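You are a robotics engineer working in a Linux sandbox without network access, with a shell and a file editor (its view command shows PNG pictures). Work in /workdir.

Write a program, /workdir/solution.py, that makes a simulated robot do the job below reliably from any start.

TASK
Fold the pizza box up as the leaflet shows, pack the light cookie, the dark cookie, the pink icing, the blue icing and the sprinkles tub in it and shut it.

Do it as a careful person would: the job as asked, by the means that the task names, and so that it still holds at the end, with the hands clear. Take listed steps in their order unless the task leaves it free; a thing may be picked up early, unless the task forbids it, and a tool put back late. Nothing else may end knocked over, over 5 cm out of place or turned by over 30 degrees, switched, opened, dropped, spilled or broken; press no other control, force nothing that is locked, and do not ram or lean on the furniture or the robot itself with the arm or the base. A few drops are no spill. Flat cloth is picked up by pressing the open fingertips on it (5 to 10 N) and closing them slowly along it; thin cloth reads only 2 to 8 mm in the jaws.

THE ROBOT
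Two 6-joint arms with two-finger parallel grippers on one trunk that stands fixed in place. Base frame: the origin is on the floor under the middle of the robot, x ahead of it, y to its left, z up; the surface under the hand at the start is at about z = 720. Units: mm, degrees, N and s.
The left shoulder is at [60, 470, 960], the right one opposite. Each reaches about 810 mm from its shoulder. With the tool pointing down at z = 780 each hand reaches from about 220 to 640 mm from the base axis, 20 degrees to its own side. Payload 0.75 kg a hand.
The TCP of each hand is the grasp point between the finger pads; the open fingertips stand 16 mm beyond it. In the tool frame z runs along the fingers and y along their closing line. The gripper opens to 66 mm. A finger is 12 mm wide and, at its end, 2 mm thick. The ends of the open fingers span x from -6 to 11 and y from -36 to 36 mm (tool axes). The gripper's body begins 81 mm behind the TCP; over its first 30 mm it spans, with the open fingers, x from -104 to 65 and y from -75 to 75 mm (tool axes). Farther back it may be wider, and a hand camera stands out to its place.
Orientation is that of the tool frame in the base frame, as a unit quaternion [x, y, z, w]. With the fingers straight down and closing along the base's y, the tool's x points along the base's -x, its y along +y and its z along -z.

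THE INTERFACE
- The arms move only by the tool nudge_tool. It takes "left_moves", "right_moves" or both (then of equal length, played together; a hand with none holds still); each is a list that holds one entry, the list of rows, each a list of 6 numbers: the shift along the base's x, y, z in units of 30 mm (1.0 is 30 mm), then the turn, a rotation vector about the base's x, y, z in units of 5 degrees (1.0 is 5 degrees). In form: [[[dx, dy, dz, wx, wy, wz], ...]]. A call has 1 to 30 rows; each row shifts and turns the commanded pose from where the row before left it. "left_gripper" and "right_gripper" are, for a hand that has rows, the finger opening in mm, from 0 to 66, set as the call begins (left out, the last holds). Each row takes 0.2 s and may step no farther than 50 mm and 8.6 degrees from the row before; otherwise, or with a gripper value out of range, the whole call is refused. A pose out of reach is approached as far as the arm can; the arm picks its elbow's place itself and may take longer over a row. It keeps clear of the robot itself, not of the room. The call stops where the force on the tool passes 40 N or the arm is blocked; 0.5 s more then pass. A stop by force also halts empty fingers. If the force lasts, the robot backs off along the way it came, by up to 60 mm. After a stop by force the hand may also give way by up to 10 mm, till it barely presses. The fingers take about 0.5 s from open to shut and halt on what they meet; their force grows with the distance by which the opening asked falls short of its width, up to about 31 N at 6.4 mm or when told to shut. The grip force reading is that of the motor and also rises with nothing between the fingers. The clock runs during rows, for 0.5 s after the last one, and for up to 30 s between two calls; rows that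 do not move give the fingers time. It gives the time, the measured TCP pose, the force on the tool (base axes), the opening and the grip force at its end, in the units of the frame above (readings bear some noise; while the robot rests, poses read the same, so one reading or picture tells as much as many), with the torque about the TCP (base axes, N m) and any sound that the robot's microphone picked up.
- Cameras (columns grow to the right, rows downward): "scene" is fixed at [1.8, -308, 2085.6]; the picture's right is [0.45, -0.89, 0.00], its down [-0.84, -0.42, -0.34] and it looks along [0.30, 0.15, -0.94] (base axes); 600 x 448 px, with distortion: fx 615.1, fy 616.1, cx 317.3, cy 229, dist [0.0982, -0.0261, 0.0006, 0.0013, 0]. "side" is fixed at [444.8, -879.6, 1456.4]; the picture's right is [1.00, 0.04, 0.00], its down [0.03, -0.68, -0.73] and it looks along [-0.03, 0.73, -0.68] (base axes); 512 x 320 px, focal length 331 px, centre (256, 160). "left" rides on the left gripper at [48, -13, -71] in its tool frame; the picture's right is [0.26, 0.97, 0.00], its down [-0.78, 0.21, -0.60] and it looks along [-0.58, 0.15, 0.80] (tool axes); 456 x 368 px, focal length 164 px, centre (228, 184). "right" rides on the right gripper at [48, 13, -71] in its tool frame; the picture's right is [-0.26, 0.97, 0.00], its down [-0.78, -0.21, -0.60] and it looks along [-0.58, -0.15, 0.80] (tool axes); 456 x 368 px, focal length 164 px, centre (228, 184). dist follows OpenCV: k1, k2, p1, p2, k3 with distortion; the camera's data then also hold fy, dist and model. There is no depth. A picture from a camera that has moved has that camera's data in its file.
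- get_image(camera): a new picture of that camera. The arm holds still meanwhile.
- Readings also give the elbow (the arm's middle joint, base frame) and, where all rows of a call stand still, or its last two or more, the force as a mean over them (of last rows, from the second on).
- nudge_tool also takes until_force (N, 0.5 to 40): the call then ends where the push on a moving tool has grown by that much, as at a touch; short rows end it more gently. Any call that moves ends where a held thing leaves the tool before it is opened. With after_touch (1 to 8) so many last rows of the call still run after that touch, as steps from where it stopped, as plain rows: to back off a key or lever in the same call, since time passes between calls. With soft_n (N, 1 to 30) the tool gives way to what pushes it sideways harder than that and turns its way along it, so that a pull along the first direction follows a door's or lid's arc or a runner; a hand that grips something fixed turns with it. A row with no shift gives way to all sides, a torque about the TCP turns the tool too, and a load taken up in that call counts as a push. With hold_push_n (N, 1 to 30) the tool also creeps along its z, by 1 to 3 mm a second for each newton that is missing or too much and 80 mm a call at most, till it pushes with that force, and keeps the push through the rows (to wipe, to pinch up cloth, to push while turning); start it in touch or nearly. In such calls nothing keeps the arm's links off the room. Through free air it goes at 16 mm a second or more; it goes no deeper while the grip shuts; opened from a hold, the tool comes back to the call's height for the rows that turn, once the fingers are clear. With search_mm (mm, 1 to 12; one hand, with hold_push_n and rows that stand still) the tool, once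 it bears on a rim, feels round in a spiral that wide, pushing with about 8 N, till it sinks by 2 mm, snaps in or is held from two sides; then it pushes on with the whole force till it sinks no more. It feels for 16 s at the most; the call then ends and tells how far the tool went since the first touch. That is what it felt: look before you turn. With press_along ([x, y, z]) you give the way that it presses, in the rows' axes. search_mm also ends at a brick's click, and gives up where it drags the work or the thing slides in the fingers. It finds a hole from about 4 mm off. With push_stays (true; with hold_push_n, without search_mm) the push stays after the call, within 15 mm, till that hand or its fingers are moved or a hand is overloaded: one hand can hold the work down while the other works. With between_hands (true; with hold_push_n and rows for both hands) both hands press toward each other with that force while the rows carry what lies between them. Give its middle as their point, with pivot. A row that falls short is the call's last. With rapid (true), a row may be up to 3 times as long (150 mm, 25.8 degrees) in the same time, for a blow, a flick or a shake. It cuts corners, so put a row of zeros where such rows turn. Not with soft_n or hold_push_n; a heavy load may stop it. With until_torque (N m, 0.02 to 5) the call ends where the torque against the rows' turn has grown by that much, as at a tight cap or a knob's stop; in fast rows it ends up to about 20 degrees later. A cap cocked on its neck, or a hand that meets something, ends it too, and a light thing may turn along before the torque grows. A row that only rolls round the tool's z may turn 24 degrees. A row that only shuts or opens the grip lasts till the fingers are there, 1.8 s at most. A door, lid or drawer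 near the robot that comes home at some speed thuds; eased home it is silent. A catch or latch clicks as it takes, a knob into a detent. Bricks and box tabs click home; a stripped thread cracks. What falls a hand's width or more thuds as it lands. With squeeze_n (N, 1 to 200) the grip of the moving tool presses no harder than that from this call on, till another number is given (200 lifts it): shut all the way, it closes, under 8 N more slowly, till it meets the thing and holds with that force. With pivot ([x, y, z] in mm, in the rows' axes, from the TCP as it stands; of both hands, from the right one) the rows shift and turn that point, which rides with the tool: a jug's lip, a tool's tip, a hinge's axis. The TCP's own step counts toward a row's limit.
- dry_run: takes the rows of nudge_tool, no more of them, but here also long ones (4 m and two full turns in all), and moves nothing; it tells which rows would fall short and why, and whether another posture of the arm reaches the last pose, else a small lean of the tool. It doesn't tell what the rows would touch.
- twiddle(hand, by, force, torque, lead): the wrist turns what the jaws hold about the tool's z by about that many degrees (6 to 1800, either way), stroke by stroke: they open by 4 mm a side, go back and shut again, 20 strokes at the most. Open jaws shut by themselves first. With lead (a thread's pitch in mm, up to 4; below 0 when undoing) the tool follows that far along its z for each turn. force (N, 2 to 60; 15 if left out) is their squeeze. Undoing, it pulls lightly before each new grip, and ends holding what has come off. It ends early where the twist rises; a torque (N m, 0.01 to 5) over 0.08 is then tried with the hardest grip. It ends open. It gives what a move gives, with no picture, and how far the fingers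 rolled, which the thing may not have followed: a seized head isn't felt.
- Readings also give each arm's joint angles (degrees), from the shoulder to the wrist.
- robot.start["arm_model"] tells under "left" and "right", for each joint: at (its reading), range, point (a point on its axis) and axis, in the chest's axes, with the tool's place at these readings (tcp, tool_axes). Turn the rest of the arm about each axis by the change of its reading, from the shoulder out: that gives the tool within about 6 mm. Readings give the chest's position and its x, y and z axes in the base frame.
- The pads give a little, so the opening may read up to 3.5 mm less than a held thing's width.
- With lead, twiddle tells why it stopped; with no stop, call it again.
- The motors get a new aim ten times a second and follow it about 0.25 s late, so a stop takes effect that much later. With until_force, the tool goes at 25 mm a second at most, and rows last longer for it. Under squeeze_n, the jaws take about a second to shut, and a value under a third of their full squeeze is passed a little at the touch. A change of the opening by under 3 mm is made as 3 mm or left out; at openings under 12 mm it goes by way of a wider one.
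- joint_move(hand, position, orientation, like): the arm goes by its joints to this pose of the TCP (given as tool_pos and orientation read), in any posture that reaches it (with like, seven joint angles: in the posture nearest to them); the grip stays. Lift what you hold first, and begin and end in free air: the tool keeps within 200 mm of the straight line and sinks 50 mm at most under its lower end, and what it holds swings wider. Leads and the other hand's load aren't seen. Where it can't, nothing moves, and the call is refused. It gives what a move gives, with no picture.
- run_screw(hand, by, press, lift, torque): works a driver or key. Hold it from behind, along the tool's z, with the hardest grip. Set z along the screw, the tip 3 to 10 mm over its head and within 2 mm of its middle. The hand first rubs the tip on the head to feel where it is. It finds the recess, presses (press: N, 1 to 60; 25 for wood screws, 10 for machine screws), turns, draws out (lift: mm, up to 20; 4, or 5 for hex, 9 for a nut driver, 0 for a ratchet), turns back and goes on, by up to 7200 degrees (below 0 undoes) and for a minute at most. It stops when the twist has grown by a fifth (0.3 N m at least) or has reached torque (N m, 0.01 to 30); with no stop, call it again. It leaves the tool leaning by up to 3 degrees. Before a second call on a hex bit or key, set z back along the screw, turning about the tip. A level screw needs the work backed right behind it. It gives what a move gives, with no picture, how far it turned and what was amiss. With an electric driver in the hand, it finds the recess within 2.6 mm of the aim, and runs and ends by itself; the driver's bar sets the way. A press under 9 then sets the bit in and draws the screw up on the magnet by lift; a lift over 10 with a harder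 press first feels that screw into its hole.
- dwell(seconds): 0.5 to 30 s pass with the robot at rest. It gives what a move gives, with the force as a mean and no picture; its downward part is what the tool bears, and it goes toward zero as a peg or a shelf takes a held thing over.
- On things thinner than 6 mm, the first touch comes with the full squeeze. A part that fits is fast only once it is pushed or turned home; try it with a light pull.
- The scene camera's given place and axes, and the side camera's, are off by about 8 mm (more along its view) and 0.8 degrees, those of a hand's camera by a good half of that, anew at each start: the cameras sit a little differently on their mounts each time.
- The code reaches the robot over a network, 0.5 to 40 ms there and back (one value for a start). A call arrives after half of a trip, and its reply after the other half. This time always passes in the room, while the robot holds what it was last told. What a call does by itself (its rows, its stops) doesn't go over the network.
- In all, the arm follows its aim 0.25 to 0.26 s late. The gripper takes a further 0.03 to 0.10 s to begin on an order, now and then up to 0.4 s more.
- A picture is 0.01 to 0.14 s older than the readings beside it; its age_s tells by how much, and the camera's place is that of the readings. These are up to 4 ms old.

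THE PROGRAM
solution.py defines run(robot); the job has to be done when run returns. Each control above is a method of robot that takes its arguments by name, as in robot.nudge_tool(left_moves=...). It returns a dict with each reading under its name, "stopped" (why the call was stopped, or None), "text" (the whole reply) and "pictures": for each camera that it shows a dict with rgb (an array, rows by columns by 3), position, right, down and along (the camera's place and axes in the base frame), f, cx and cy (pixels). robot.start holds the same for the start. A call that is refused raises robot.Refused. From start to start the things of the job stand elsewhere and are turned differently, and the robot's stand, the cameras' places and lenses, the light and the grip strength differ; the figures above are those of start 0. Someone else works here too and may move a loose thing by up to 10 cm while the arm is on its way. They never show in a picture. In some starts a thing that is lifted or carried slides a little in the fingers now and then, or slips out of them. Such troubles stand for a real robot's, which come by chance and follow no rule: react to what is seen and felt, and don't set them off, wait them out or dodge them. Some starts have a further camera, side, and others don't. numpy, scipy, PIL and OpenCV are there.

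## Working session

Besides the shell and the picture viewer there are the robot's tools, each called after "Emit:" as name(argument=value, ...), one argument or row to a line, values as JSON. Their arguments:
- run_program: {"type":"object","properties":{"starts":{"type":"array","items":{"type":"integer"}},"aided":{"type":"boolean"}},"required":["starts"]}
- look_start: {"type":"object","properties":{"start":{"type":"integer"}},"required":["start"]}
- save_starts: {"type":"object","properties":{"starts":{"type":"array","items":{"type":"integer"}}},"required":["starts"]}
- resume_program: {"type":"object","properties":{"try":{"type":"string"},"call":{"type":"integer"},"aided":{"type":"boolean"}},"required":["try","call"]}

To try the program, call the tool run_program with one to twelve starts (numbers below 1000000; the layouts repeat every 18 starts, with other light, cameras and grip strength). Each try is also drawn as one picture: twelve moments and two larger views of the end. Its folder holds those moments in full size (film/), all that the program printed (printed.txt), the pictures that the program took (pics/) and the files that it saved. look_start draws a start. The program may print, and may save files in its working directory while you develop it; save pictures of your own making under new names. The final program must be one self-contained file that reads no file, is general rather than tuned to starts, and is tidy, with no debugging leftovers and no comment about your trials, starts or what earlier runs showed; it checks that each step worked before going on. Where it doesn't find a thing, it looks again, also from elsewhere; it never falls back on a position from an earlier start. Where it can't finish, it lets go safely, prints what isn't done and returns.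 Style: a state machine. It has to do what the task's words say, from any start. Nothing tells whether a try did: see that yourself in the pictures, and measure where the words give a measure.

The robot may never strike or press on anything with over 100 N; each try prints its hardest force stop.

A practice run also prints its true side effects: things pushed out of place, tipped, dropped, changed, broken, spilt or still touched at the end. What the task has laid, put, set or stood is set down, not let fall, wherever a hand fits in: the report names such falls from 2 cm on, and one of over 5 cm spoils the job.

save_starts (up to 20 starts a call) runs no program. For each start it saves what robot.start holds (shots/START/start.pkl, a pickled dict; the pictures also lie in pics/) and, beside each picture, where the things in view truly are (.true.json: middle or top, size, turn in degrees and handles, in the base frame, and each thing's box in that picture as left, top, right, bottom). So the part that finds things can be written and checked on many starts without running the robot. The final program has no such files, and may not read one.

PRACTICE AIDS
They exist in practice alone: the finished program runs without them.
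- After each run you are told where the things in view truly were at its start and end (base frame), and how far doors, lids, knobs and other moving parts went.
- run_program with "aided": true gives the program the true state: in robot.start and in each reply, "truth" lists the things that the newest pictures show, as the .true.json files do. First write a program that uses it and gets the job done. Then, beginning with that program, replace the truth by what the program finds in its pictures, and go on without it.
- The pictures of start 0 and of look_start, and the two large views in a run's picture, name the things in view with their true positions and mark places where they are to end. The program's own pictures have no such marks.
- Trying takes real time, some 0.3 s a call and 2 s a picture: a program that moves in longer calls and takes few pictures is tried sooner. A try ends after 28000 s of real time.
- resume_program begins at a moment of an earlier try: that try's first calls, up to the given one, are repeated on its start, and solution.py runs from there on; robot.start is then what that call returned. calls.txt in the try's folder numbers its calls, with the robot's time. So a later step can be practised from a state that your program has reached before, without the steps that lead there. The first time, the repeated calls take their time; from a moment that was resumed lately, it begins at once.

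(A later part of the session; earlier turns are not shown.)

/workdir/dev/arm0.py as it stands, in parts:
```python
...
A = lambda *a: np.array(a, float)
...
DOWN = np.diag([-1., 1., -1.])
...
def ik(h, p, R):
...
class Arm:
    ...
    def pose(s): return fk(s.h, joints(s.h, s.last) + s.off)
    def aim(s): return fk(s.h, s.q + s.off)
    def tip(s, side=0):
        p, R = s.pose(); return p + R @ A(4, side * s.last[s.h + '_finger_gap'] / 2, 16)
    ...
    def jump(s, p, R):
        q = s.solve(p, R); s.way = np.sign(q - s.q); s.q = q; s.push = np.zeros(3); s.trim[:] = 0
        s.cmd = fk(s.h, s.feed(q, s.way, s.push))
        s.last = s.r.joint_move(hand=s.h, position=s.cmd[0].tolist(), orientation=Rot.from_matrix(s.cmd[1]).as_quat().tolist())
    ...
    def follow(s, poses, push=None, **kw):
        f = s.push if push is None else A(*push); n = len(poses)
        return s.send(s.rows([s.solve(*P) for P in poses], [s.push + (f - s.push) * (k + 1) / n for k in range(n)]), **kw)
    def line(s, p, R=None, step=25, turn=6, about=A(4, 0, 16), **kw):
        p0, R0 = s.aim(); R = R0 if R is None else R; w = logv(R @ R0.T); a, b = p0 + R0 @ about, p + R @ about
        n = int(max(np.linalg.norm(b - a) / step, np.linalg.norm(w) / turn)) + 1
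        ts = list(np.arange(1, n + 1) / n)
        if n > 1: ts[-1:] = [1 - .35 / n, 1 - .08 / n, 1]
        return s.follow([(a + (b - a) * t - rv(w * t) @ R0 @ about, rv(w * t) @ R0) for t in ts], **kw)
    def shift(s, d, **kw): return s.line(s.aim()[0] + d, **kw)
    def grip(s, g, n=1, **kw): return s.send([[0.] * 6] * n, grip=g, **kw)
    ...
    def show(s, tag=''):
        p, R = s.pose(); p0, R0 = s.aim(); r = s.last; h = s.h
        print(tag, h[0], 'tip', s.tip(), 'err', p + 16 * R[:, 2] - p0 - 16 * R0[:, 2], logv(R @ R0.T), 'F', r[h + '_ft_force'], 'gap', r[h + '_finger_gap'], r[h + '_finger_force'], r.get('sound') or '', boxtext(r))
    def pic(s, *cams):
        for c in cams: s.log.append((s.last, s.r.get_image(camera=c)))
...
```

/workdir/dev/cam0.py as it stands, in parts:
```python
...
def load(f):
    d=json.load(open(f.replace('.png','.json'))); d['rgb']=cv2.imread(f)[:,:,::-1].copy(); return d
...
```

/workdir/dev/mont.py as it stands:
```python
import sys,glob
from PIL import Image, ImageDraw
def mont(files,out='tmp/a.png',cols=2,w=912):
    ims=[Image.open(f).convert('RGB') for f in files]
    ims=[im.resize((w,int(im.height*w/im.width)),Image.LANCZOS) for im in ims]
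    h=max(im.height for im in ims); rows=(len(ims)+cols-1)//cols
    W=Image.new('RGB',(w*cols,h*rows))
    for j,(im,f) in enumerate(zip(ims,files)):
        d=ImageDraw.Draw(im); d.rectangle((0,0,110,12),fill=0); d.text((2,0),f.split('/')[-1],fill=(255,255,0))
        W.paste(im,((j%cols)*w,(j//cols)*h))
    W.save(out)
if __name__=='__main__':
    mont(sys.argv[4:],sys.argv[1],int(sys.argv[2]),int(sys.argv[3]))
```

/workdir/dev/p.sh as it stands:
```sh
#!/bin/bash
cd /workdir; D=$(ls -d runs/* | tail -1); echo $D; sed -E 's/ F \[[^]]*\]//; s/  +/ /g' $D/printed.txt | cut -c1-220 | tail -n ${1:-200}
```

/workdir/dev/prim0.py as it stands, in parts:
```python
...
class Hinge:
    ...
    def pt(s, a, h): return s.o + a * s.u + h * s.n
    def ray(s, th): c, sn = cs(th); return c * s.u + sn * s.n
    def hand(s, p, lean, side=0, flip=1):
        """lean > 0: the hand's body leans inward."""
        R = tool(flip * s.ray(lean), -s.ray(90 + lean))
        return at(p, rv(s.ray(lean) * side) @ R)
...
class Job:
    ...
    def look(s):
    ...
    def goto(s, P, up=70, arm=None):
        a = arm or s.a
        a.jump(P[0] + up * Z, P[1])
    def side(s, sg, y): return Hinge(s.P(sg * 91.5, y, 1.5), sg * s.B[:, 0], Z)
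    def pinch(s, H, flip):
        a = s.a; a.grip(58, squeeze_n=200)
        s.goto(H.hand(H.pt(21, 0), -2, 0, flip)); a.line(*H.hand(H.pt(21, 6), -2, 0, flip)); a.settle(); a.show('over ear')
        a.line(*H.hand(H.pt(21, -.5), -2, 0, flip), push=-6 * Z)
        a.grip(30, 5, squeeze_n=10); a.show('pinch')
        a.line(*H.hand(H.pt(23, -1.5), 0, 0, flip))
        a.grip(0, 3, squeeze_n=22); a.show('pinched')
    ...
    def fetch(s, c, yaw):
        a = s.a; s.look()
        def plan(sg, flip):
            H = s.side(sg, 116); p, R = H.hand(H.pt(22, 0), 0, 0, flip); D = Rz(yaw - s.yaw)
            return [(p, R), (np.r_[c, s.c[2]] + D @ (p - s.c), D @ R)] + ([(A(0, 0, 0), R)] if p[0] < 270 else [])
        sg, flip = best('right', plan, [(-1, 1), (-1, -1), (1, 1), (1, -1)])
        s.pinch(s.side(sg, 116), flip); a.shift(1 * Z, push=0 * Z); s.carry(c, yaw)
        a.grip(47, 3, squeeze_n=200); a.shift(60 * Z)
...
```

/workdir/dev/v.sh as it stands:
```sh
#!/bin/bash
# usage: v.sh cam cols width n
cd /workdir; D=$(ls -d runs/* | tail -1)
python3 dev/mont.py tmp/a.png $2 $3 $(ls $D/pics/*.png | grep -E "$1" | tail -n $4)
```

View /workdir/start0/pics/000_scene.png

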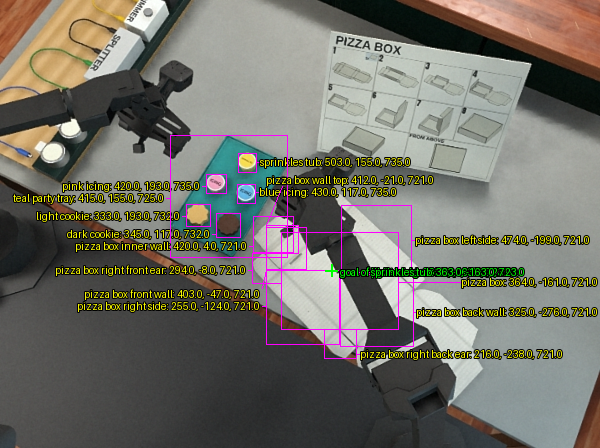

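```bash
cd /workdir; ls runs/002_start0/pics | grep png; ls runs/003_start13/pics | grep png | head -40; cat runs/002_start0/calls.txt | head -40; cat shots/0/pics/000_scene.true.json | python3 -c "
import json,sys
d=json.load(sys.stdin)
for t in d['things']: print(t)
print({k:v for k,v in d.items() if k!='things'})"
```

```text
000_left.png
000_right.png
000_scene.png
000_side.png
002_scene.png
003_side.png
007_right.png
010_right.png
012_right.png
015_right.png
016_left.png
017_side.png
019_right.png
020_left.png
021_side.png
023_right.png
024_left.png
025_side.png
000_left.png
000_right.png
000_scene.png
000_side.png
004_right.png
005_left.png
006_side.png
009_right.png
010_left.png
011_side.png
018_right.png
019_left.png
020_side.png
023_right.png
024_left.png
025_side.png
029_right.png
030_left.png
031_side.png
035_right.png
036_left.png
037_side.png
041_right.png
042_left.png
043_side.png
1 4.1 s nudge_tool
2 4.2 s get_image
3 4.2 s get_image
4 4.9 s nudge_tool
5 5.6 s nudge_tool
6 8.3 s nudge_tool
7 8.4 s get_image
8 10.3 s nudge_tool
9 10.3 s get_image
10 12.4 s nudge_tool
11 12.4 s get_image
12 15.7 s nudge_tool
13 15.7 s get_image
14 15.7 s get_image
15 15.7 s get_image
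16 17.4 s nudge_tool
17 17.4 s get_image
18 17.4 s get_image
19 17.4 s get_image
20 20.5 s nudge_tool
21 20.5 s get_image
22 20.6 s get_image
23 20.6 s get_image
24 20.6 s dry_run
{'name': 'pizza box', 'centre': [364.0, -161.0, 721.0], 'size': [183.0, 193.0, 3.0], 'yaw': 161.0, 'tilt': 0, 'foot_top_z': [720.0, 723.0], 'box': [281, 232, 398, 329]}
{'name': 'light cookie', 'centre': [333.0, 193.0, 732.0], 'size': [54.0, 54.0, 16.0], 'yaw': -90.0, 'tilt': 0, 'foot_top_z': [724.0, 740.0], 'box': [186, 204, 210, 226]}
{'name': 'pizza box inside', 'top': [363.0, -163.0, 723.0], 'size': [156.0, 156.0], 'yaw': 161.0}
{'name': 'dark cookie', 'centre': [345.0, 117.0, 732.0], 'size': [54.0, 54.0, 16.0], 'yaw': -70.0, 'tilt': 0, 'foot_top_z': [724.0, 740.0], 'box': [216, 213, 240, 237]}
{'name': 'pink icing', 'centre': [420.0, 193.0, 735.0], 'size': [42.0, 42.0, 23.0], 'yaw': -90.0, 'tilt': 0, 'foot_top_z': [724.0, 747.0], 'box': [206, 174, 226, 193]}
{'name': 'blue icing', 'centre': [430.0, 117.0, 735.0], 'size': [42.0, 42.0, 23.0], 'yaw': -90.0, 'tilt': 0, 'foot_top_z': [724.0, 747.0], 'box': [237, 184, 255, 203]}
{'name': 'sprinkles tub', 'centre': [503.0, 155.0, 735.0], 'size': [42.0, 42.0, 23.0], 'yaw': -90.0, 'tilt': 0, 'foot_top_z': [724.0, 747.0], 'box': [238, 153, 256, 172]}
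{'name': 'teal party tray', 'centre': [415.0, 155.0, 725.0], 'size': [170.0, 270.0, 10.0], 'yaw': -90.0, 'tilt': 0, 'foot_top_z': [720.0, 730.0], 'box': [170, 135, 287, 257]}
{'name': 'pizza box right side', 'centre': [255.0, -124.0, 721.0], 'moves': 'turns', 'axis': [0.32, 0.95, 0.0], 'pivot': [277.0, -132.0, 721.0], 'now': 0.0, 'shut_open': [90.0, 0.0], 'box': [266, 270, 339, 344]}
{'name': 'pizza box front wall', 'centre': [403.0, -47.0, 721.0], 'moves': 'turns', 'axis': [0.95, -0.32, 0.0], 'pivot': [395.0, -70.0, 721.0], 'now': -0.0, 'shut_open': [90.0, 0.0], 'box': [266, 227, 306, 269]}
{'name': 'pizza box right front ear', 'centre': [294.0, -8.0, 721.0], 'handles': [[305.0, 12.0, 721.0]], 'moves': 'turns', 'axis': [0.95, -0.32, 0.0], 'pivot': [284.0, -36.0, 721.0], 'now': -0.0, 'shut_open': [90.0, 0.0], 'box': [252, 253, 281, 283]}
{'name': 'pizza box wall top', 'centre': [412.0, -21.0, 721.0], 'moves': 'turns', 'axis': [0.95, -0.32, 0.0], 'pivot': [411.0, -24.0, 721.0], 'now': -0.0, 'shut_open': [90.0, 0.0], 'box': [266, 225, 298, 253]}
{'name': 'pizza box inner wall', 'centre': [420.0, 4.0, 721.0], 'handles': [[425.0, 19.0, 721.0]], 'moves': 'turns', 'axis': [0.95, -0.32, 0.0], 'pivot': [413.0, -18.0, 721.0], 'now': 0.0, 'shut_open': [90.0, 0.0], 'box': [253, 216, 293, 252]}
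{'name': 'pizza box back wall', 'centre': [325.0, -276.0, 721.0], 'moves': 'turns', 'axis': [-0.95, 0.32, 0.0], 'pivot': [333.0, -253.0, 721.0], 'now': -0.0, 'shut_open': [90.0, 0.0], 'box': [340, 274, 413, 346]}
{'name': 'pizza box left side', 'centre': [474.0, -199.0, 721.0], 'moves': 'turns', 'axis': [-0.32, -0.95, 0.0], 'pivot': [451.0, -191.0, 721.0], 'now': 0.0, 'shut_open': [90.0, 0.0], 'box': [341, 205, 411, 272]}
{'name': 'pizza box right back ear', 'centre': [216.0, -238.0, 721.0], 'handles': [[213.0, -259.0, 721.0]], 'moves': 'turns', 'axis': [-0.95, 0.32, 0.0], 'pivot': [224.0, -212.0, 721.0], 'now': 0.0, 'shut_open': [90.0, 0.0], 'box': [324, 329, 356, 358]}
{'time_s': 0.0}
```

```bash
cd /workdir; python3 dev/mont.py tmp/a.png 2 800 runs/002_start0/pics/007_right.png runs/002_start0/pics/010_right.png runs/002_start0/pics/012_right.png runs/002_start0/pics/015_right.png
```

```text
(no output)
```

View /workdir/tmp/a.png

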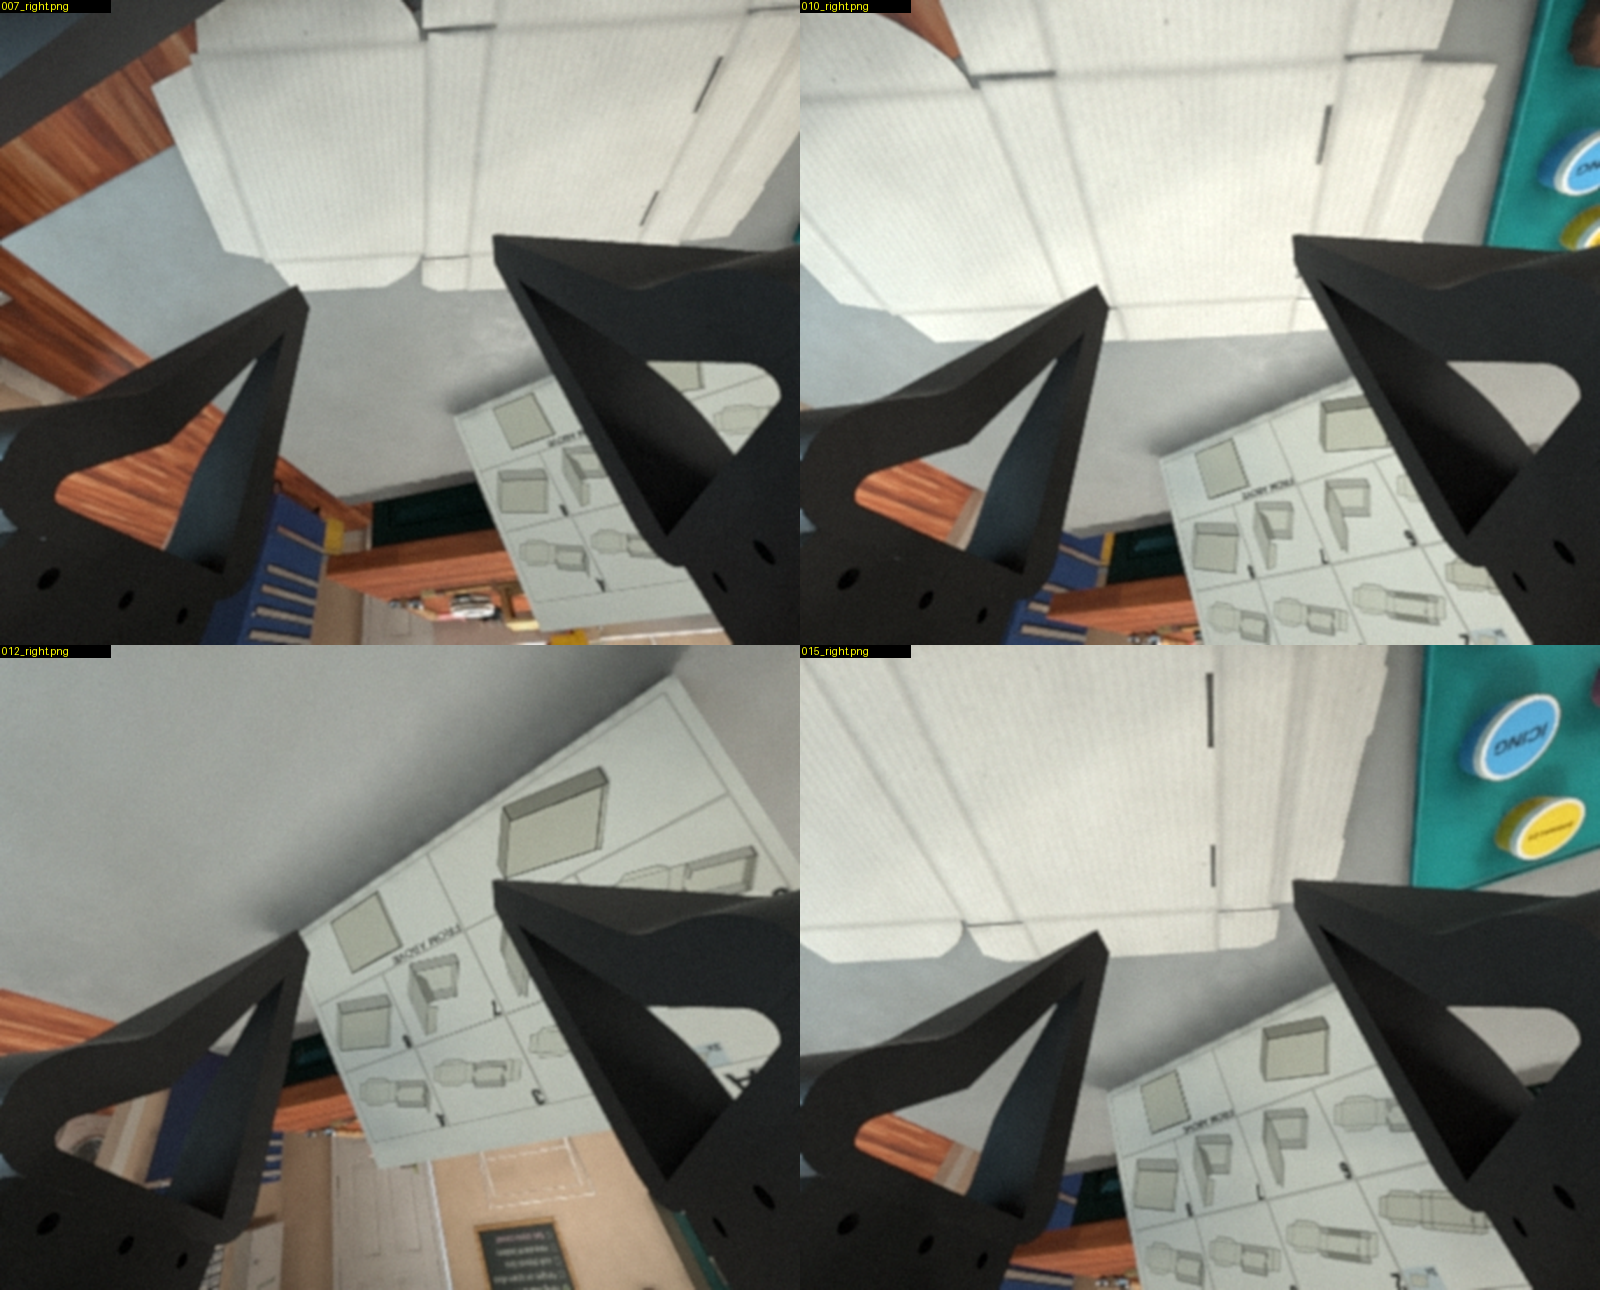

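```bash
cd /workdir; cat > dev/e6.py <<'EOF'
def run(robot):
    j = Job(robot); j.b.jump(A(350, 330, 1000), DOWN); j.a.jump(A(420, -620, 950), DOWN)
    j.fetch((380, -320), 168)
    s = j; a = j.a; sg = -1; flip = -1
    s.look(); H = s.side(sg, -118)
    def P(t, a=23): return H.hand(H.o + a * H.ray(t) - 1.5 * H.ray(90 + t), t, 0, flip)
    s.pinch(H, flip); a.grip(0, 2, squeeze_n=200)
    a.follow([P(t) for t in range(4, 45, 4)], push=-3 * Z); a.show('44')
    a.follow([P(t) for t in range(40, 15, -4)], push=-3 * Z); a.show('16')
    a.grip(54, 2); a.show('open'); a.shift(-30 * a.aim()[1][:, 2], push=0 * Z); a.shift(60 * Z); a.show()
    s.look(); H = s.side(sg, 0)
    def Q(t, d, y=0): return H.hand(H.o + d * H.ray(90 + t), t, 0, flip)
    a.grip(60)
    P0 = H.hand(H.pt(26, 13), -25, 0, flip); print(ik('right', *P0))
    s.goto(P0); a.line(*P0); a.show('astride'); a.pic('right', 'side')
    for g in (45, 30, 15, 0):
        a.grip(g, 1); a.show(g)
    a.pic('right', 'side'); s.look(); H = s.side(sg, 0)
    d = np.linalg.norm(a.tip() - H.o); print('d', d)
    for top in (0, 20, 48):
        a.line(*Q(-20, d)); a.grip(0, 2)
        a.follow([Q(t, d) for t in np.linspace(-20, top, 12)], push=-3 * Z); a.show(top); a.pic('side')
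        a.follow([Q(t, d) for t in np.linspace(top, -20, 12)], push=-3 * Z); a.show('back')
        a.grip(40, 3); a.show('free'); robot.dwell(seconds=3); a.grip(40); a.show('later')
    a.pic('right', 'side')
EOF
cat dev/arm0.py dev/prim0.py dev/e6.py > solution.py
```

```text
(no output)
```

Emit:
run_program(
  starts=[13],
  aided=true,
)

```text
start 13: the program ran to its end; ended at 97 s after 74 calls; force stops 0; side effects: none; picture: runs/015_start13/film.png
truly, at the start (base frame, mm): pizza box middle [358.0, -161.0, 721.0], turned -180.0 degrees; light cookie middle [331.0, 256.0, 732.0], turned -92.0 degrees; pizza box inside top [358.0, -163.0, 723.0], turned -180.0 degrees; dark cookie middle [341.0, 179.0, 732.0], turned -72.0 degrees; pink icing middle [418.0, 253.0, 735.0], turned -92.0 degrees; blue icing middle [426.0, 176.0, 735.0], turned -92.0 degrees; sprinkles tub middle [500.0, 212.0, 735.0], turned -92.0 degrees; pizza box right front ear middle [242.0, -39.0, 721.0], turned to -0.0 degrees (shut 90.0, open 0.0); pizza box front wall middle [358.0, -40.0, 721.0], turned to -0.0 degrees (shut 90.0, open 0.0); pizza box wall top middle [358.0, -13.0, 721.0], turned to -0.0 degrees (shut 90.0, open 0.0); pizza box inner wall middle [358.0, 14.0, 721.0], turned to 0.0 degrees (shut 90.0, open 0.0); pizza box right side middle [243.0, -162.0, 721.0], turned to 0.0 degrees (shut 90.0, open 0.0); teal party tray middle [412.0, 215.0, 725.0], turned -92.0 degrees; pizza box left front ear middle [473.0, -38.0, 721.0], turned to -0.0 degrees (shut 90.0, open 0.0); pizza box left side middle [474.0, -161.0, 721.0], turned to 0.0 degrees (shut 90.0, open 0.0); pizza box right back ear middle [243.0, -282.0, 721.0], turned to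 0.0 degrees (shut 90.0, open 0.0)
truly, at the end (base frame, mm): pizza box middle [320.0, -485.0, 722.0], turned 163.0 degrees; light cookie middle [331.0, 256.0, 732.0], turned -92.0 degrees; pizza box inside top [319.0, -487.0, 723.0], turned 163.0 degrees; dark cookie middle [341.0, 179.0, 732.0], turned -72.0 degrees; pink icing middle [418.0, 253.0, 735.0], turned -92.0 degrees; blue icing middle [426.0, 176.0, 735.0], turned -92.0 degrees; sprinkles tub middle [500.0, 212.0, 735.0], turned -92.0 degrees; pizza box left front ear middle [466.0, -403.0, 729.0], turned to -0.1 degrees (shut 90.0, open 0.0); pizza box left side middle [429.0, -520.0, 729.0], turned to 18.3 degrees (shut 90.0, open 0.0); pizza box front wall middle [356.0, -370.0, 721.0], turned to 0.2 degrees (shut 90.0, open 0.0); pizza box wall top middle [364.0, -344.0, 722.0], turned to 0.3 degrees (shut 90.0, open 0.0); pizza box inner wall middle [373.0, -318.0, 722.0], turned to -0.1 degrees (shut 90.0, open 0.0); pizza box left back ear middle [393.0, -634.0, 729.0], turned to -0.5 degrees (shut 90.0, open 0.0); pizza box right front ear middle [247.0, -334.0, 722.0], turned to 0.3 degrees (shut 90.0, open 0.0); pizza box back wall middle [284.0, -601.0, 722.0], turned to -0.0 degrees (shut 90.0, open 0.0); pizza box right side middle [210.0, -451.0, 722.0], turned to 1.0 degrees (shut 90.0, open 0.0)
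truly, parts that move: pizza box right front ear turns from 90 (shut) to 0 (open) degrees: -0 at the start, -0 to 0.3 on the way, 0.3 at the end; pizza box front wall turns from 90 (shut) to 0 (open) degrees: -0 at the start, -2.9 to 0.7 on the way, 0.2 at the end; pizza box wall top turns from 90 (shut) to 0 (open) degrees: -0 at the start, -0 to 0.8 on the way, 0.3 at the end; pizza box inner wall turns from 90 (shut) to 0 (open) degrees: 0 at the start, -0.1 to 0.2 on the way, -0.1 at the end; pizza box right side turns from 90 (shut) to 0 (open) degrees: 0 at the start, 0 to 1.1 on the way, 1 at the end; pizza box left front ear turns from 90 (shut) to 0 (open) degrees: -0 at the start, -4.5 to 1.4 on the way, -0.1 at the end; pizza box left side turns from 90 (shut) to 0 (open) degrees: 0 at the start, -0.1 to 45 on the way, 18.3 at the end; pizza box right back ear turns from 90 (shut) to 0 (open) degrees: 0 at the start, 0 to 0.5 on the way, 0.5 at the end
1.0, 722.0] 166.0 t0 lfe=-0.6 ls=16.6 fw=0.7
30 r tip [ 485.1 -344.1  734.9] err [ 3.   0.3 -1. ] [ 0.1 -0.2 -0.3] F [-7.9, -1.3, 3.5] gap 30.0 0.0  | [345.0, -412.0, 722.0] 167.0 t0 lfe=-0.6 ls=16.7 fw=0.7
15 r tip [ 485.2 -344.2  734.9] err [ 3.1  0.2 -1. ] [ 0.1 -0.2 -0.3] F [-7.7, -1.6, 3.6] gap 15.1 0.1  | [338.0, -412.0, 722.0] 168.0 t0 lfe=-0.6 ls=16.7 fw=0.6
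0 r tip [ 485.2 -344.2  735.5] err [ 3.1  0.3 -0.4] [ 0.4 -0.1 -0.1] F [-9.5, -2.6, 5.7] gap 8.4 32.4  | [337.0, -412.0, 722.0] 168.0 t0 lfe=-1.2 ls=18.3 fw=0.6
LOOK [ 336.8 -411.8  721.4] 168.0 | [337.0, -412.0, 722.0] 168.0 t0 lfe=-1.2 ls=18.3 fw=0.6
d 105.47501808011833
0 r tip [ 426.  -430.7  827. ] err [-0.4  0.  -1.3] [ 0.1  0.2 -0. ] F [15.5, 0.5, -3.6] gap 4.3 32.6  | [296.0, -485.0, 751.0] 161.0 t20 ls=38.3 rs=1.1
back r tip [ 461.4 -438.1  819.8] err [-0.2  0.2 -2.2] [-0.   0.2 -0.1] F [-17.6, -0.1, 1.1] gap 3.4 32.9  | [322.0, -488.0, 753.0] 160.0 t16 ls=32.6 rs=1.1
free r tip [ 461.9 -438.4  819.9] err [ 0.3 -0.2 -2.1] [ 0.4  0.1 -0.1] F [-11.0, 0.1, 1.8] gap 40.3 0.0  | [320.0, -485.0, 722.0] 163.0 t0 ls=18.3 rs=1.0
later r tip [ 462.5 -438.5  819.8] err [ 0.9 -0.3 -2.2] [ 0.4  0.1 -0.1] F [-7.6, -0.1, 1.5] gap 40.3 0.1  | [320.0, -485.0, 722.0] 163.0 t0 ls=18.3 rs=1.0
20 r tip [ 390.3 -424.   820.3] err [-0.7 -0.8 -1.7] [-0.   0.4 -0.4] F [13.0, 2.9, -4.9] gap 0.0 23.5  | [320.0, -485.0, 722.0] 163.0 t0 ls=18.3 rs=1.0
back r tip [ 460.8 -437.5  820.6] err [-0.8  0.8 -1.4] [ 0.1 -0.3 -0. ] F [-17.3, 0.5, 0.5] gap 0.0 24.2  | [320.0, -485.0, 722.0] 163.0 t0 ls=18.3 rs=1.0
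free r tip [ 461.1 -437.8  820.8] err [-0.5  0.5 -1.2] [0.1 0.  0.1] F [-16.9, -0.2, 0.5] gap 40.1 0.1  | [320.0, -485.0, 722.0] 163.0 t0 ls=18.3 rs=1.0
later r tip [ 461.8 -437.9  820.8] err [ 0.2  0.4 -1.2] [ 0.1  0.  -0. ] F [-11.9, -0.4, 0.7] gap 40.1 0.0  | [320.0, -485.0, 722.0] 163.0 t0 ls=18.3 rs=1.0
48 r tip [ 349.3 -415.4  791.3] err [-0.4 -0.9 -2.2] [-0.   0.7 -0.2] F [5.1, 2.0, 6.6] gap 0.0 26.0  | [320.0, -485.0, 722.0] 163.0 t0 rs=1.0 ls=18.3
back r tip [ 460.6 -437.7  820.4] err [-1.   0.5 -1.6] [ 0.2 -0.3 -0.1] F [-17.2, 0.7, 0.6] gap 0.0 25.7  | [320.0, -485.0, 722.0] 163.0 t0 ls=18.3 rs=1.0
free r tip [ 462.  -437.8  820.6] err [ 0.4  0.5 -1.4] [ 0.4  0.1 -0.2] F [-16.7, 0.6, 0.4] gap 40.1 0.0  | [320.0, -485.0, 722.0] 163.0 t0 ls=18.3 rs=1.0
later r tip [ 462.6 -437.8  821. ] err [ 1.   0.4 -1. ] [ 0.3  0.  -0.2] F [-11.8, -0.5, 0.9] gap 40.1 0.1  | [320.0, -485.0, 722.0] 163.0 t0 ls=18.3 rs=1.0
```

```bash
cd /workdir; bash dev/p.sh | head -22; bash dev/v.sh 'right|side' 3 500 20
```

```text
runs/015_start13
LOOK [ 358. -161.3 721.4] 180.6 | [358.0, -161.0, 721.0] -180.0 t0 
 option (-1, 1) 22.0
over ear r tip [ 472.3 -275. 729.3] err [0.6 1.1 0.4] [ 0.2 -0.2 0.2] gap 58.1 0.1 | [358.0, -161.0, 721.0] -180.0 t0 
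pinch r tip [ 476.7 -273.9 725.1] err [5. 2.2 2.6] [ 0.6 -0.8 0.2] gap 44.4 8.8 | [361.0, -160.0, 722.0] -179.0 t0 ls=1.1
pinched r tip [ 474.3 -275.4 722.6] err [0.6 0.6 1.2] [ 0. -0.2 -0.2] gap 41.5 19.2 | [358.0, -161.0, 722.0] -180.0 t0 
carried r tip [ 469.2 -457.7 724.1] err [ 1.3 -0.4 1.7] [-0.1 -0.4 0.5] gap 41.5 19.6 | [380.0, -323.0, 722.0] 168.0 t0 
LOOK [ 378.6 -323.2 721.4] 167.9 | [379.0, -323.0, 722.0] 168.0 t0 
over ear r tip [ 513.2 -229.4 729.2] err [-0.1 1.9 0.3] [ 0.2 -0.1 0.2] gap 58.6 0.1 | [379.0, -323.0, 722.0] 168.0 t0 
pinch r tip [ 516.3 -229.8 723.8] err [3. 1.5 1.4] [ 0.4 -0.3 0.2] gap 42.0 8.2 | [378.0, -323.0, 722.0] 168.0 t0 
pinched r tip [ 516.1 -231.1 723.5] err [0.8 0.6 2.1] [ 0.1 -0.3 0. ] gap 41.5 19.1 | [377.0, -324.0, 722.0] 168.0 t0 ls=1.3
44 r tip [ 510.4 -231.6 739. ] err [ 0.5 -1. 1.2] [-0. -0. -0.3] gap 41.3 32.1 | [378.0, -322.0, 722.0] 167.0 t0 lfe=-2.0 ls=45.0
16 r tip [ 516.7 -230.5 730.2] err [1.9 1.1 2.5] [ 0.1 -0.4 0.3] gap 41.3 32.4 | [379.0, -324.0, 722.0] 168.0 t0 lfe=-1.9 fw=-1.0 wt=0.8 ls=17.0
open r tip [ 519.3 -230.9 731.8] err [4.6 0.7 4.1] [ 0.2 -0.6 0.3] gap 54.0 0.1 | [375.0, -322.0, 722.0] 167.0 t0 lfe=-1.0 wt=0.8 ls=16.9
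 r tip [ 506.3 -228.4 816. ] err [-0.4 1.5 -0.6] [ 0.3 -0. 0.1] gap 54.2 0.0 | [367.0, -318.0, 771.0] 166.0 t18 lfe=-4.5 fw=-2.9 ls=16.9 wt=0.8
LOOK [ 367.6 -318.4 721.4] 167.2 | [368.0, -318.0, 771.0] 166.0 t18 lfe=-4.5 fw=-2.9 ls=16.9 wt=0.8
[ 12. 52.1 71.4 10.4 79.6 -69.1]
astride r tip [ 483.2 -344.6 736.9] err [ 1. -0.2 1. ] [ 0.1 -0.1 -0.3] gap 60.0 0.0 | [349.0, -411.0, 722.0] 166.0 t0 lfe=-0.6 ls=16.6 fw=0.7
45 r tip [ 485. -344.1 735. ] err [ 2.9 0.3 -0.9] [ 0.1 -0.2 -0.3] gap 45.1 0.0 | [349.0, -411.0, 722.0] 166.0 t0 lfe=-0.6 ls=16.6 fw=0.7
30 r tip [ 485.1 -344.1 734.9] err [ 3. 0.3 -1. ] [ 0.1 -0.2 -0.3] gap 30.0 0.0 | [345.0, -412.0, 722.0] 167.0 t0 lfe=-0.6 ls=16.7 fw=0.7
15 r tip [ 485.2 -344.2 734.9] err [ 3.1 0.2 -1. ] [ 0.1 -0.2 -0.3] gap 15.1 0.1 | [338.0, -412.0, 722.0] 168.0 t0 lfe=-0.6 ls=16.7 fw=0.6
0 r tip [ 485.2 -344.2 735.5] err [ 3.1 0.3 -0.4] [ 0.4 -0.1 -0.1] gap 8.4 32.4 | [337.0, -412.0, 722.0] 168.0 t0 lfe=-1.2 ls=18.3 fw=0.6
```

View /workdir/runs/015_start13/film.png

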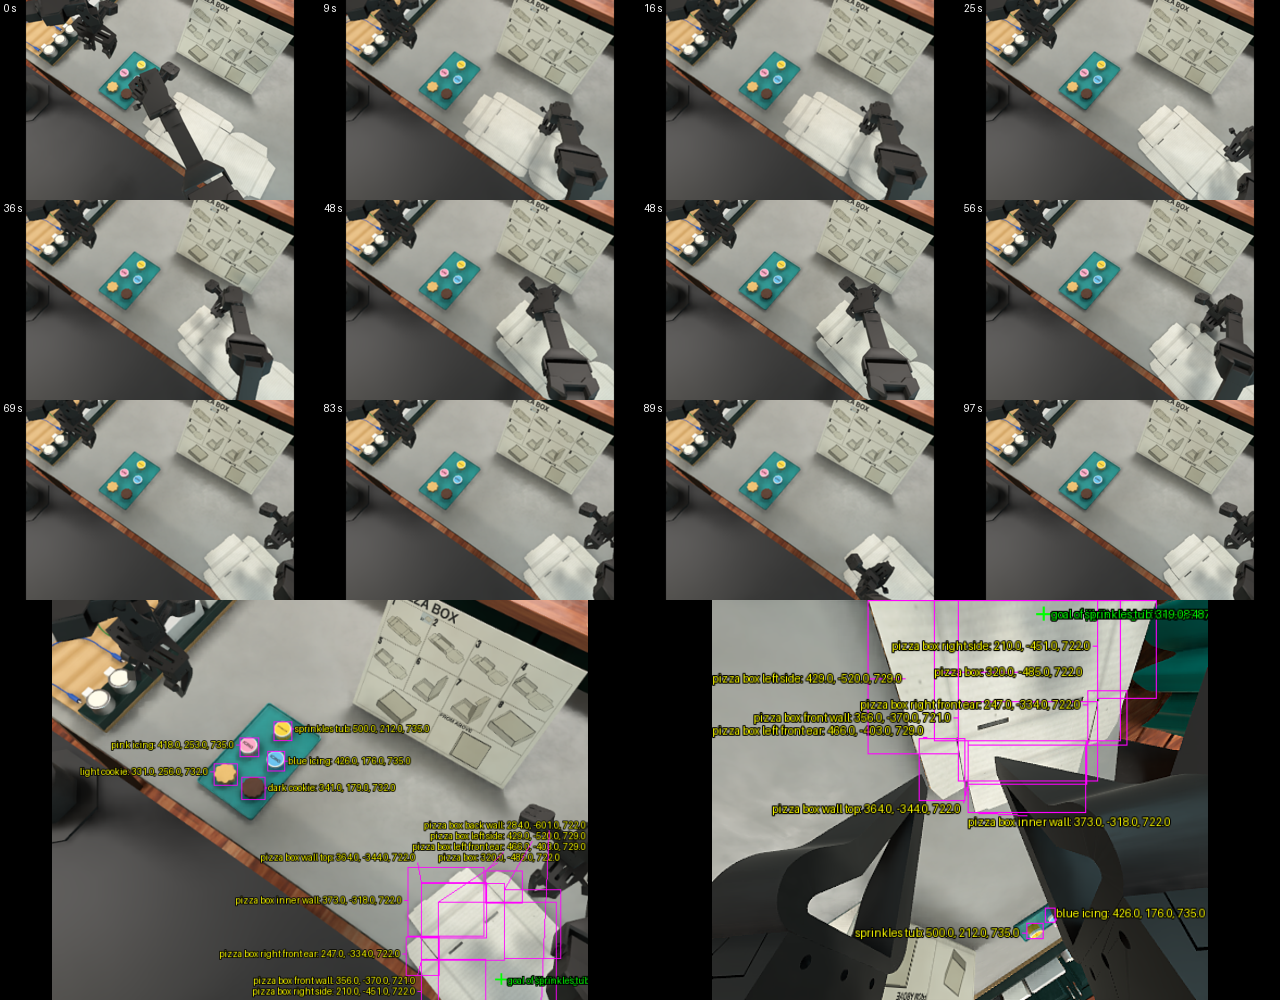

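```bash
cd /workdir; sed -n 18,42p runs/015_start13/calls.txt | tr '\n' ';'
```

```text
18 25.3 s get_image;19 26.2 s nudge_tool;20 28.9 s joint_move;21 30.4 s nudge_tool;22 31.2 s nudge_tool;23 31.9 s nudge_tool;24 32.6 s nudge_tool;25 36.2 s nudge_tool;26 36.9 s nudge_tool;27 38.2 s nudge_tool;28 39.2 s nudge_tool;29 41.9 s nudge_tool;30 43.9 s nudge_tool;31 44.8 s nudge_tool;32 46.1 s nudge_tool;33 47.7 s nudge_tool;34 47.7 s get_image;35 47.7 s get_image;36 48.6 s nudge_tool;37 50.1 s joint_move;38 51.7 s nudge_tool;39 51.7 s get_image;40 51.7 s get_image;41 52.7 s nudge_tool;42 53.6 s nudge_tool;
```

```bash
cd /workdir; cat > dev/e7.py <<'EOF'
def run(robot):
    j = Job(robot); a = j.a
    a.show('open'); a.pic('right')
    z = a.pose()[1][:, 2]
    for k in range(5):
        a.shift(-4 * z); a.show(k); a.pic('right')
EOF
cat dev/arm0.py dev/prim0.py dev/e7.py > solution.py
```

```text
(no output)
```

Emit:
resume_program(
  try="015_start13",
  call=31,
  aided=true,
)

```text
start 13: the program ran to its end; ended at 49 s after 11 calls; force stops 0; side effects: kit box front is still touched; kit box left front ear is still touched; picture: runs/016_start13/film.png
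truly, at the start (base frame, mm): pizza box middle [358.0, -161.0, 721.0], turned -180.0 degrees; light cookie middle [331.0, 256.0, 732.0], turned -92.0 degrees; pizza box inside top [358.0, -163.0, 723.0], turned -180.0 degrees; dark cookie middle [341.0, 179.0, 732.0], turned -72.0 degrees; pink icing middle [418.0, 253.0, 735.0], turned -92.0 degrees; blue icing middle [426.0, 176.0, 735.0], turned -92.0 degrees; sprinkles tub middle [500.0, 212.0, 735.0], turned -92.0 degrees; pizza box right front ear middle [242.0, -39.0, 721.0], turned to -0.0 degrees (shut 90.0, open 0.0); pizza box front wall middle [358.0, -40.0, 721.0], turned to -0.0 degrees (shut 90.0, open 0.0); pizza box wall top middle [358.0, -13.0, 721.0], turned to -0.0 degrees (shut 90.0, open 0.0); pizza box inner wall middle [358.0, 14.0, 721.0], turned to 0.0 degrees (shut 90.0, open 0.0); pizza box right side middle [243.0, -162.0, 721.0], turned to 0.0 degrees (shut 90.0, open 0.0); teal party tray middle [412.0, 215.0, 725.0], turned -92.0 degrees; pizza box left front ear middle [473.0, -38.0, 721.0], turned to -0.0 degrees (shut 90.0, open 0.0); pizza box left side middle [474.0, -161.0, 721.0], turned to 0.0 degrees (shut 90.0, open 0.0); pizza box right back ear middle [243.0, -282.0, 721.0], turned to 0.0 degrees (shut 90.0, open 0.0)
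truly, at the end (base frame, mm): pizza box middle [362.0, -323.0, 725.0], turned 167.0 degrees; light cookie middle [331.0, 256.0, 732.0], turned -92.0 degrees; pizza box inside top [362.0, -325.0, 727.0], turned 167.0 degrees; dark cookie middle [341.0, 179.0, 732.0], turned -72.0 degrees; pink icing middle [418.0, 253.0, 735.0], turned -92.0 degrees; blue icing middle [426.0, 176.0, 735.0], turned -92.0 degrees; sprinkles tub middle [500.0, 212.0, 735.0], turned -92.0 degrees; pizza box left front ear middle [502.0, -230.0, 735.0], turned to -2.9 degrees (shut 90.0, open 0.0); pizza box front wall middle [389.0, -206.0, 726.0], turned to -2.2 degrees (shut 90.0, open 0.0); pizza box wall top middle [396.0, -179.0, 725.0], turned to 0.8 degrees (shut 90.0, open 0.0); pizza box left side middle [474.0, -349.0, 734.0], turned to 16.9 degrees (shut 90.0, open 0.0); pizza box inner wall middle [402.0, -153.0, 725.0], turned to 0.3 degrees (shut 90.0, open 0.0); pizza box right front ear middle [277.0, -178.0, 725.0], turned to 0.1 degrees (shut 90.0, open 0.0); pizza box left back ear middle [446.0, -466.0, 732.0], turned to 0.1 degrees (shut 90.0, open 0.0); pizza box right side middle [249.0, -297.0, 723.0], turned to 0.1 degrees (shut 90.0, open 0.0); pizza box back wall middle [335.0, -441.0, 724.0], turned to 0.4 degrees (shut 90.0, open 0.0)
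truly, parts that move: pizza box right front ear turns from 90 (shut) to 0 (open) degrees: -0 at the start, -0 to 0.1 on the way, 0.1 at the end; pizza box front wall turns from 90 (shut) to 0 (open) degrees: -0 at the start, -2.2 to -0 on the way, -2.2 at the end; pizza box wall top turns from 90 (shut) to 0 (open) degrees: -0 at the start, -0 to 0.8 on the way, 0.8 at the end; pizza box inner wall turns from 90 (shut) to 0 (open) degrees: 0 at the start, 0 to 0.3 on the way, 0.3 at the end; pizza box right side turns from 90 (shut) to 0 (open) degrees: 0 at the start, 0 to 0.1 on the way, 0.1 at the end; pizza box left front ear turns from 90 (shut) to 0 (open) degrees: -0 at the start, -2.9 to -0 on the way, -2.9 at the end; pizza box left side turns from 90 (shut) to 0 (open) degrees: 0 at the start, -0.1 to 45 on the way, 16.9 at the end; pizza box right back ear turns from 90 (shut) to 0 (open) degrees: 0 at the start, 0 to 0 on the way, 0 at the end
open r tip [ 519.3 -230.8  731.8] err [-0.  0. -0.] [0. 0. 0.] F [-8.8, -7.0, 9.2] gap 54.0 0.0  | [375.0, -322.0, 722.0] 167.0 t0 lfe=-1.0 wt=0.8 ls=16.9
0 r tip [ 517.  -231.8  731.8] err [-1.2 -1.2 -3.9] [-0.3  0.5 -0.3] F [12.0, 6.7, -2.8] gap 53.8 0.2  | [372.0, -322.0, 722.0] 167.0 t0 lfe=-1.2 wt=0.8 ls=16.9
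1 r tip [ 514.2 -232.9  731.6] err [-2.8 -2.6 -8. ] [-0.6  1.  -0.4] F [15.0, 8.4, -5.8] gap 54.0 0.1  | [369.0, -322.0, 722.0] 167.0 t0 lfe=-1.6 fw=-0.8 wt=0.8 ls=16.9
2 r tip [ 511.1 -233.3  731.5] err [ -4.9  -3.2 -11.9] [-0.8  1.4 -0.4] F [15.1, 8.3, -8.2] gap 54.0 0.2  | [366.0, -323.0, 722.0] 167.0 t0 lfe=-2.0 fw=-1.2 wt=0.8 ls=16.9
3 r tip [ 507.8 -233.5  733.1] err [ -7.   -3.6 -14.1] [-1.   1.9 -0.5] F [13.5, 8.5, -9.0] gap 54.2 0.0  | [363.0, -323.0, 723.0] 167.0 t1 lfe=-2.6 fw=-2.0 wt=0.8 ls=16.9
4 r tip [ 507.4 -233.7  737. ] err [ -6.3  -3.9 -14.1] [-0.9  1.9 -0.5] F [14.4, 8.3, -9.1] gap 54.2 0.0  | [362.0, -323.0, 725.0] 167.0 t1 lfe=-2.8 fw=-2.2 wt=0.8 ls=16.9
```

```bash
cd /workdir; python3 - <<'EOF'
import cv2,glob,numpy as np
fs=sorted(glob.glob('runs/016_start13/pics/*right.png')); print(fs)
ims=[cv2.resize(cv2.imread(f)[70:230,130:330],None,fx=3.5,fy=3.5,interpolation=cv2.INTER_CUBIC) for f in (fs[-6],fs[-1])]
cv2.imwrite('tmp/a.png',np.hstack(ims))
EOF
```

```text
['runs/016_start13/pics/039_right.png', 'runs/016_start13/pics/041_right.png', 'runs/016_start13/pics/043_right.png', 'runs/016_start13/pics/046_right.png', 'runs/016_start13/pics/048_right.png', 'runs/016_start13/pics/050_right.png']
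```

View /workdir/tmp/a.png

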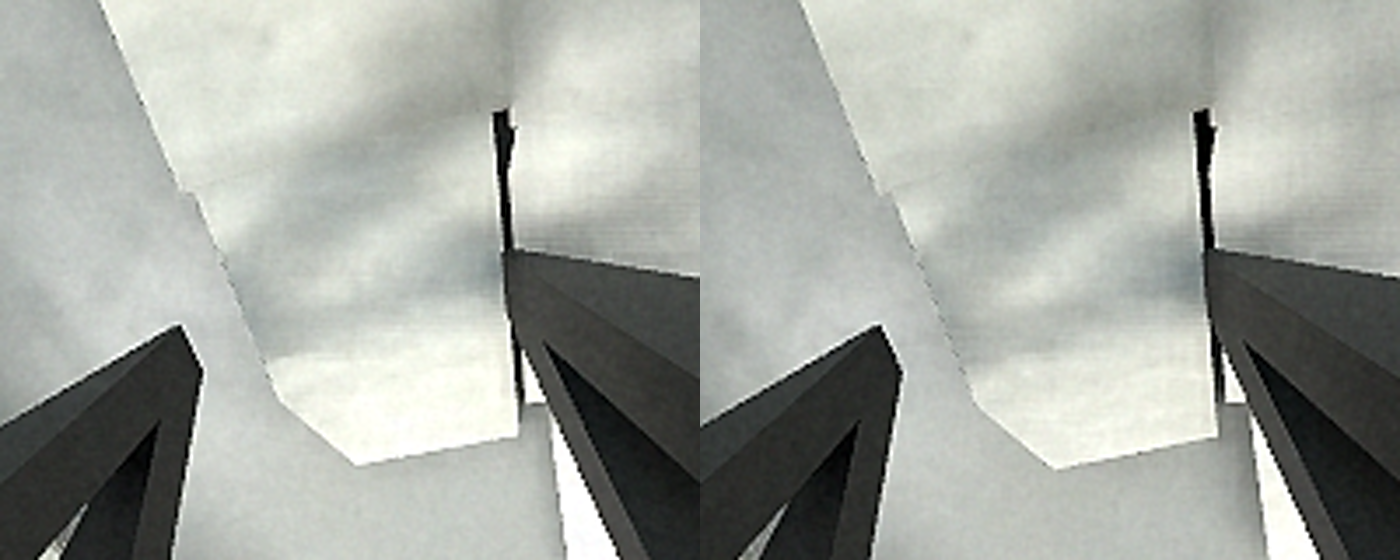

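```bash
cd /workdir; cat > dev/dbg.py <<'EOF'
import glob, os
_KEYS = ('q', 'way', 'push', 'trim', 'cmd', 'gap')
def _key(r): return (round(r['clock'], 1), tuple(r['left_tool_pos']), tuple(r['right_tool_pos']))
_ARMS = {}
def _save(r):
    with open('state.pkl', 'ab') as f: pickle.dump((r['clock'], r['left_tool_pos'], r['right_tool_pos'], {h: {k: getattr(a, k) for k in _KEYS} for h, a in _ARMS.items()}), f)
def _restore(r):
    for fn in sorted(glob.glob('/workdir/runs/*/state.pkl'))[::-1]:
        with open(fn, 'rb') as f:
            while True:
                try: c, l, rr, S = pickle.load(f)
                except EOFError: break
                if abs(c - r['clock']) < .11 and np.allclose(l, r['left_tool_pos'], atol=.5) and np.allclose(rr, r['right_tool_pos'], atol=.5):
                    for h, a in _ARMS.items():
                        for k, v in S[h].items(): setattr(a, k, v)
                    print('restored', fn, c); return
    print('NOT restored')
def _wrap(name):
    f = getattr(Arm, name)
    def g(s, *a, **k):
        r = f(s, *a, **k)
        if name == '__init__':
            _ARMS[s.h] = s
            if len(_ARMS) == 2 and s.last['clock'] > 0.5: _restore(s.last)
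        else: _save(s.last)
        return r
    setattr(Arm, name, g)
for _n in ('__init__', 'send', 'jump'): _wrap(_n)
EOF
sed -i "s/print(tag, h\[0\], 'tip', s.tip(), 'err', p + 16 \* R\[:, 2\] - p0 - 16 \* R0\[:, 2\], logv(R @ R0.T), 'F', r\[h + '_ft_force'\], 'gap'/print(r['clock'], tag, h[0], s.tip(), 'e', p + 16 * R[:, 2] - p0 - 16 * R0[:, 2], 'F', np.round(r[h + '_ft_force']), 'g'/" dev/arm0.py
cat > dev/e6.py <<'EOF'
def run(robot):
    j = Job(robot); j.b.jump(A(350, 330, 1000), DOWN); j.a.jump(A(420, -620, 950), DOWN)
    j.fetch((400, -320), 168)
    s = j; a = j.a; sg = -1; flip = -1
    s.look(); H = s.side(sg, -118)
    def P(t, a=23): return H.hand(H.o + a * H.ray(t) - 1.5 * H.ray(90 + t), t, 0, flip)
    def Q(t, d): return H.hand(H.pt(23, 0) + d * H.ray(90 + t), t, 0, flip)
    s.pinch(H, flip); a.grip(0, 2, squeeze_n=200)
    for k in range(2):
        a.follow([P(t) for t in range(4, 47, 3)], push=-2 * Z); a.show('46')
        a.grip(47, 2); a.show('open')
        a.follow([P(t, 25) for t in range(42, -1, -6)], push=-3 * Z); a.show('back')
        a.grip(0, 4); a.show('shut'); a.pic('right')
    for top in (20, 46):
        a.follow([Q(t, 0) for t in np.linspace(0, top, 12)], push=-2 * Z); a.show(top); a.pic('right')
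        a.follow([Q(t, 0) for t in np.linspace(top, 0, 8)], push=-2 * Z); a.show('back')
        a.grip(50, 3); a.show('free'); a.pic('right'); a.grip(0, 4); a.show('shut')
    a.grip(50, 3); a.shift(70 * Z, push=0 * Z); a.show()
    a.pic('right', 'side')
EOF
cat dev/arm0.py dev/dbg.py dev/prim0.py dev/e6.py > solution.py
```

```text
(no output)
```

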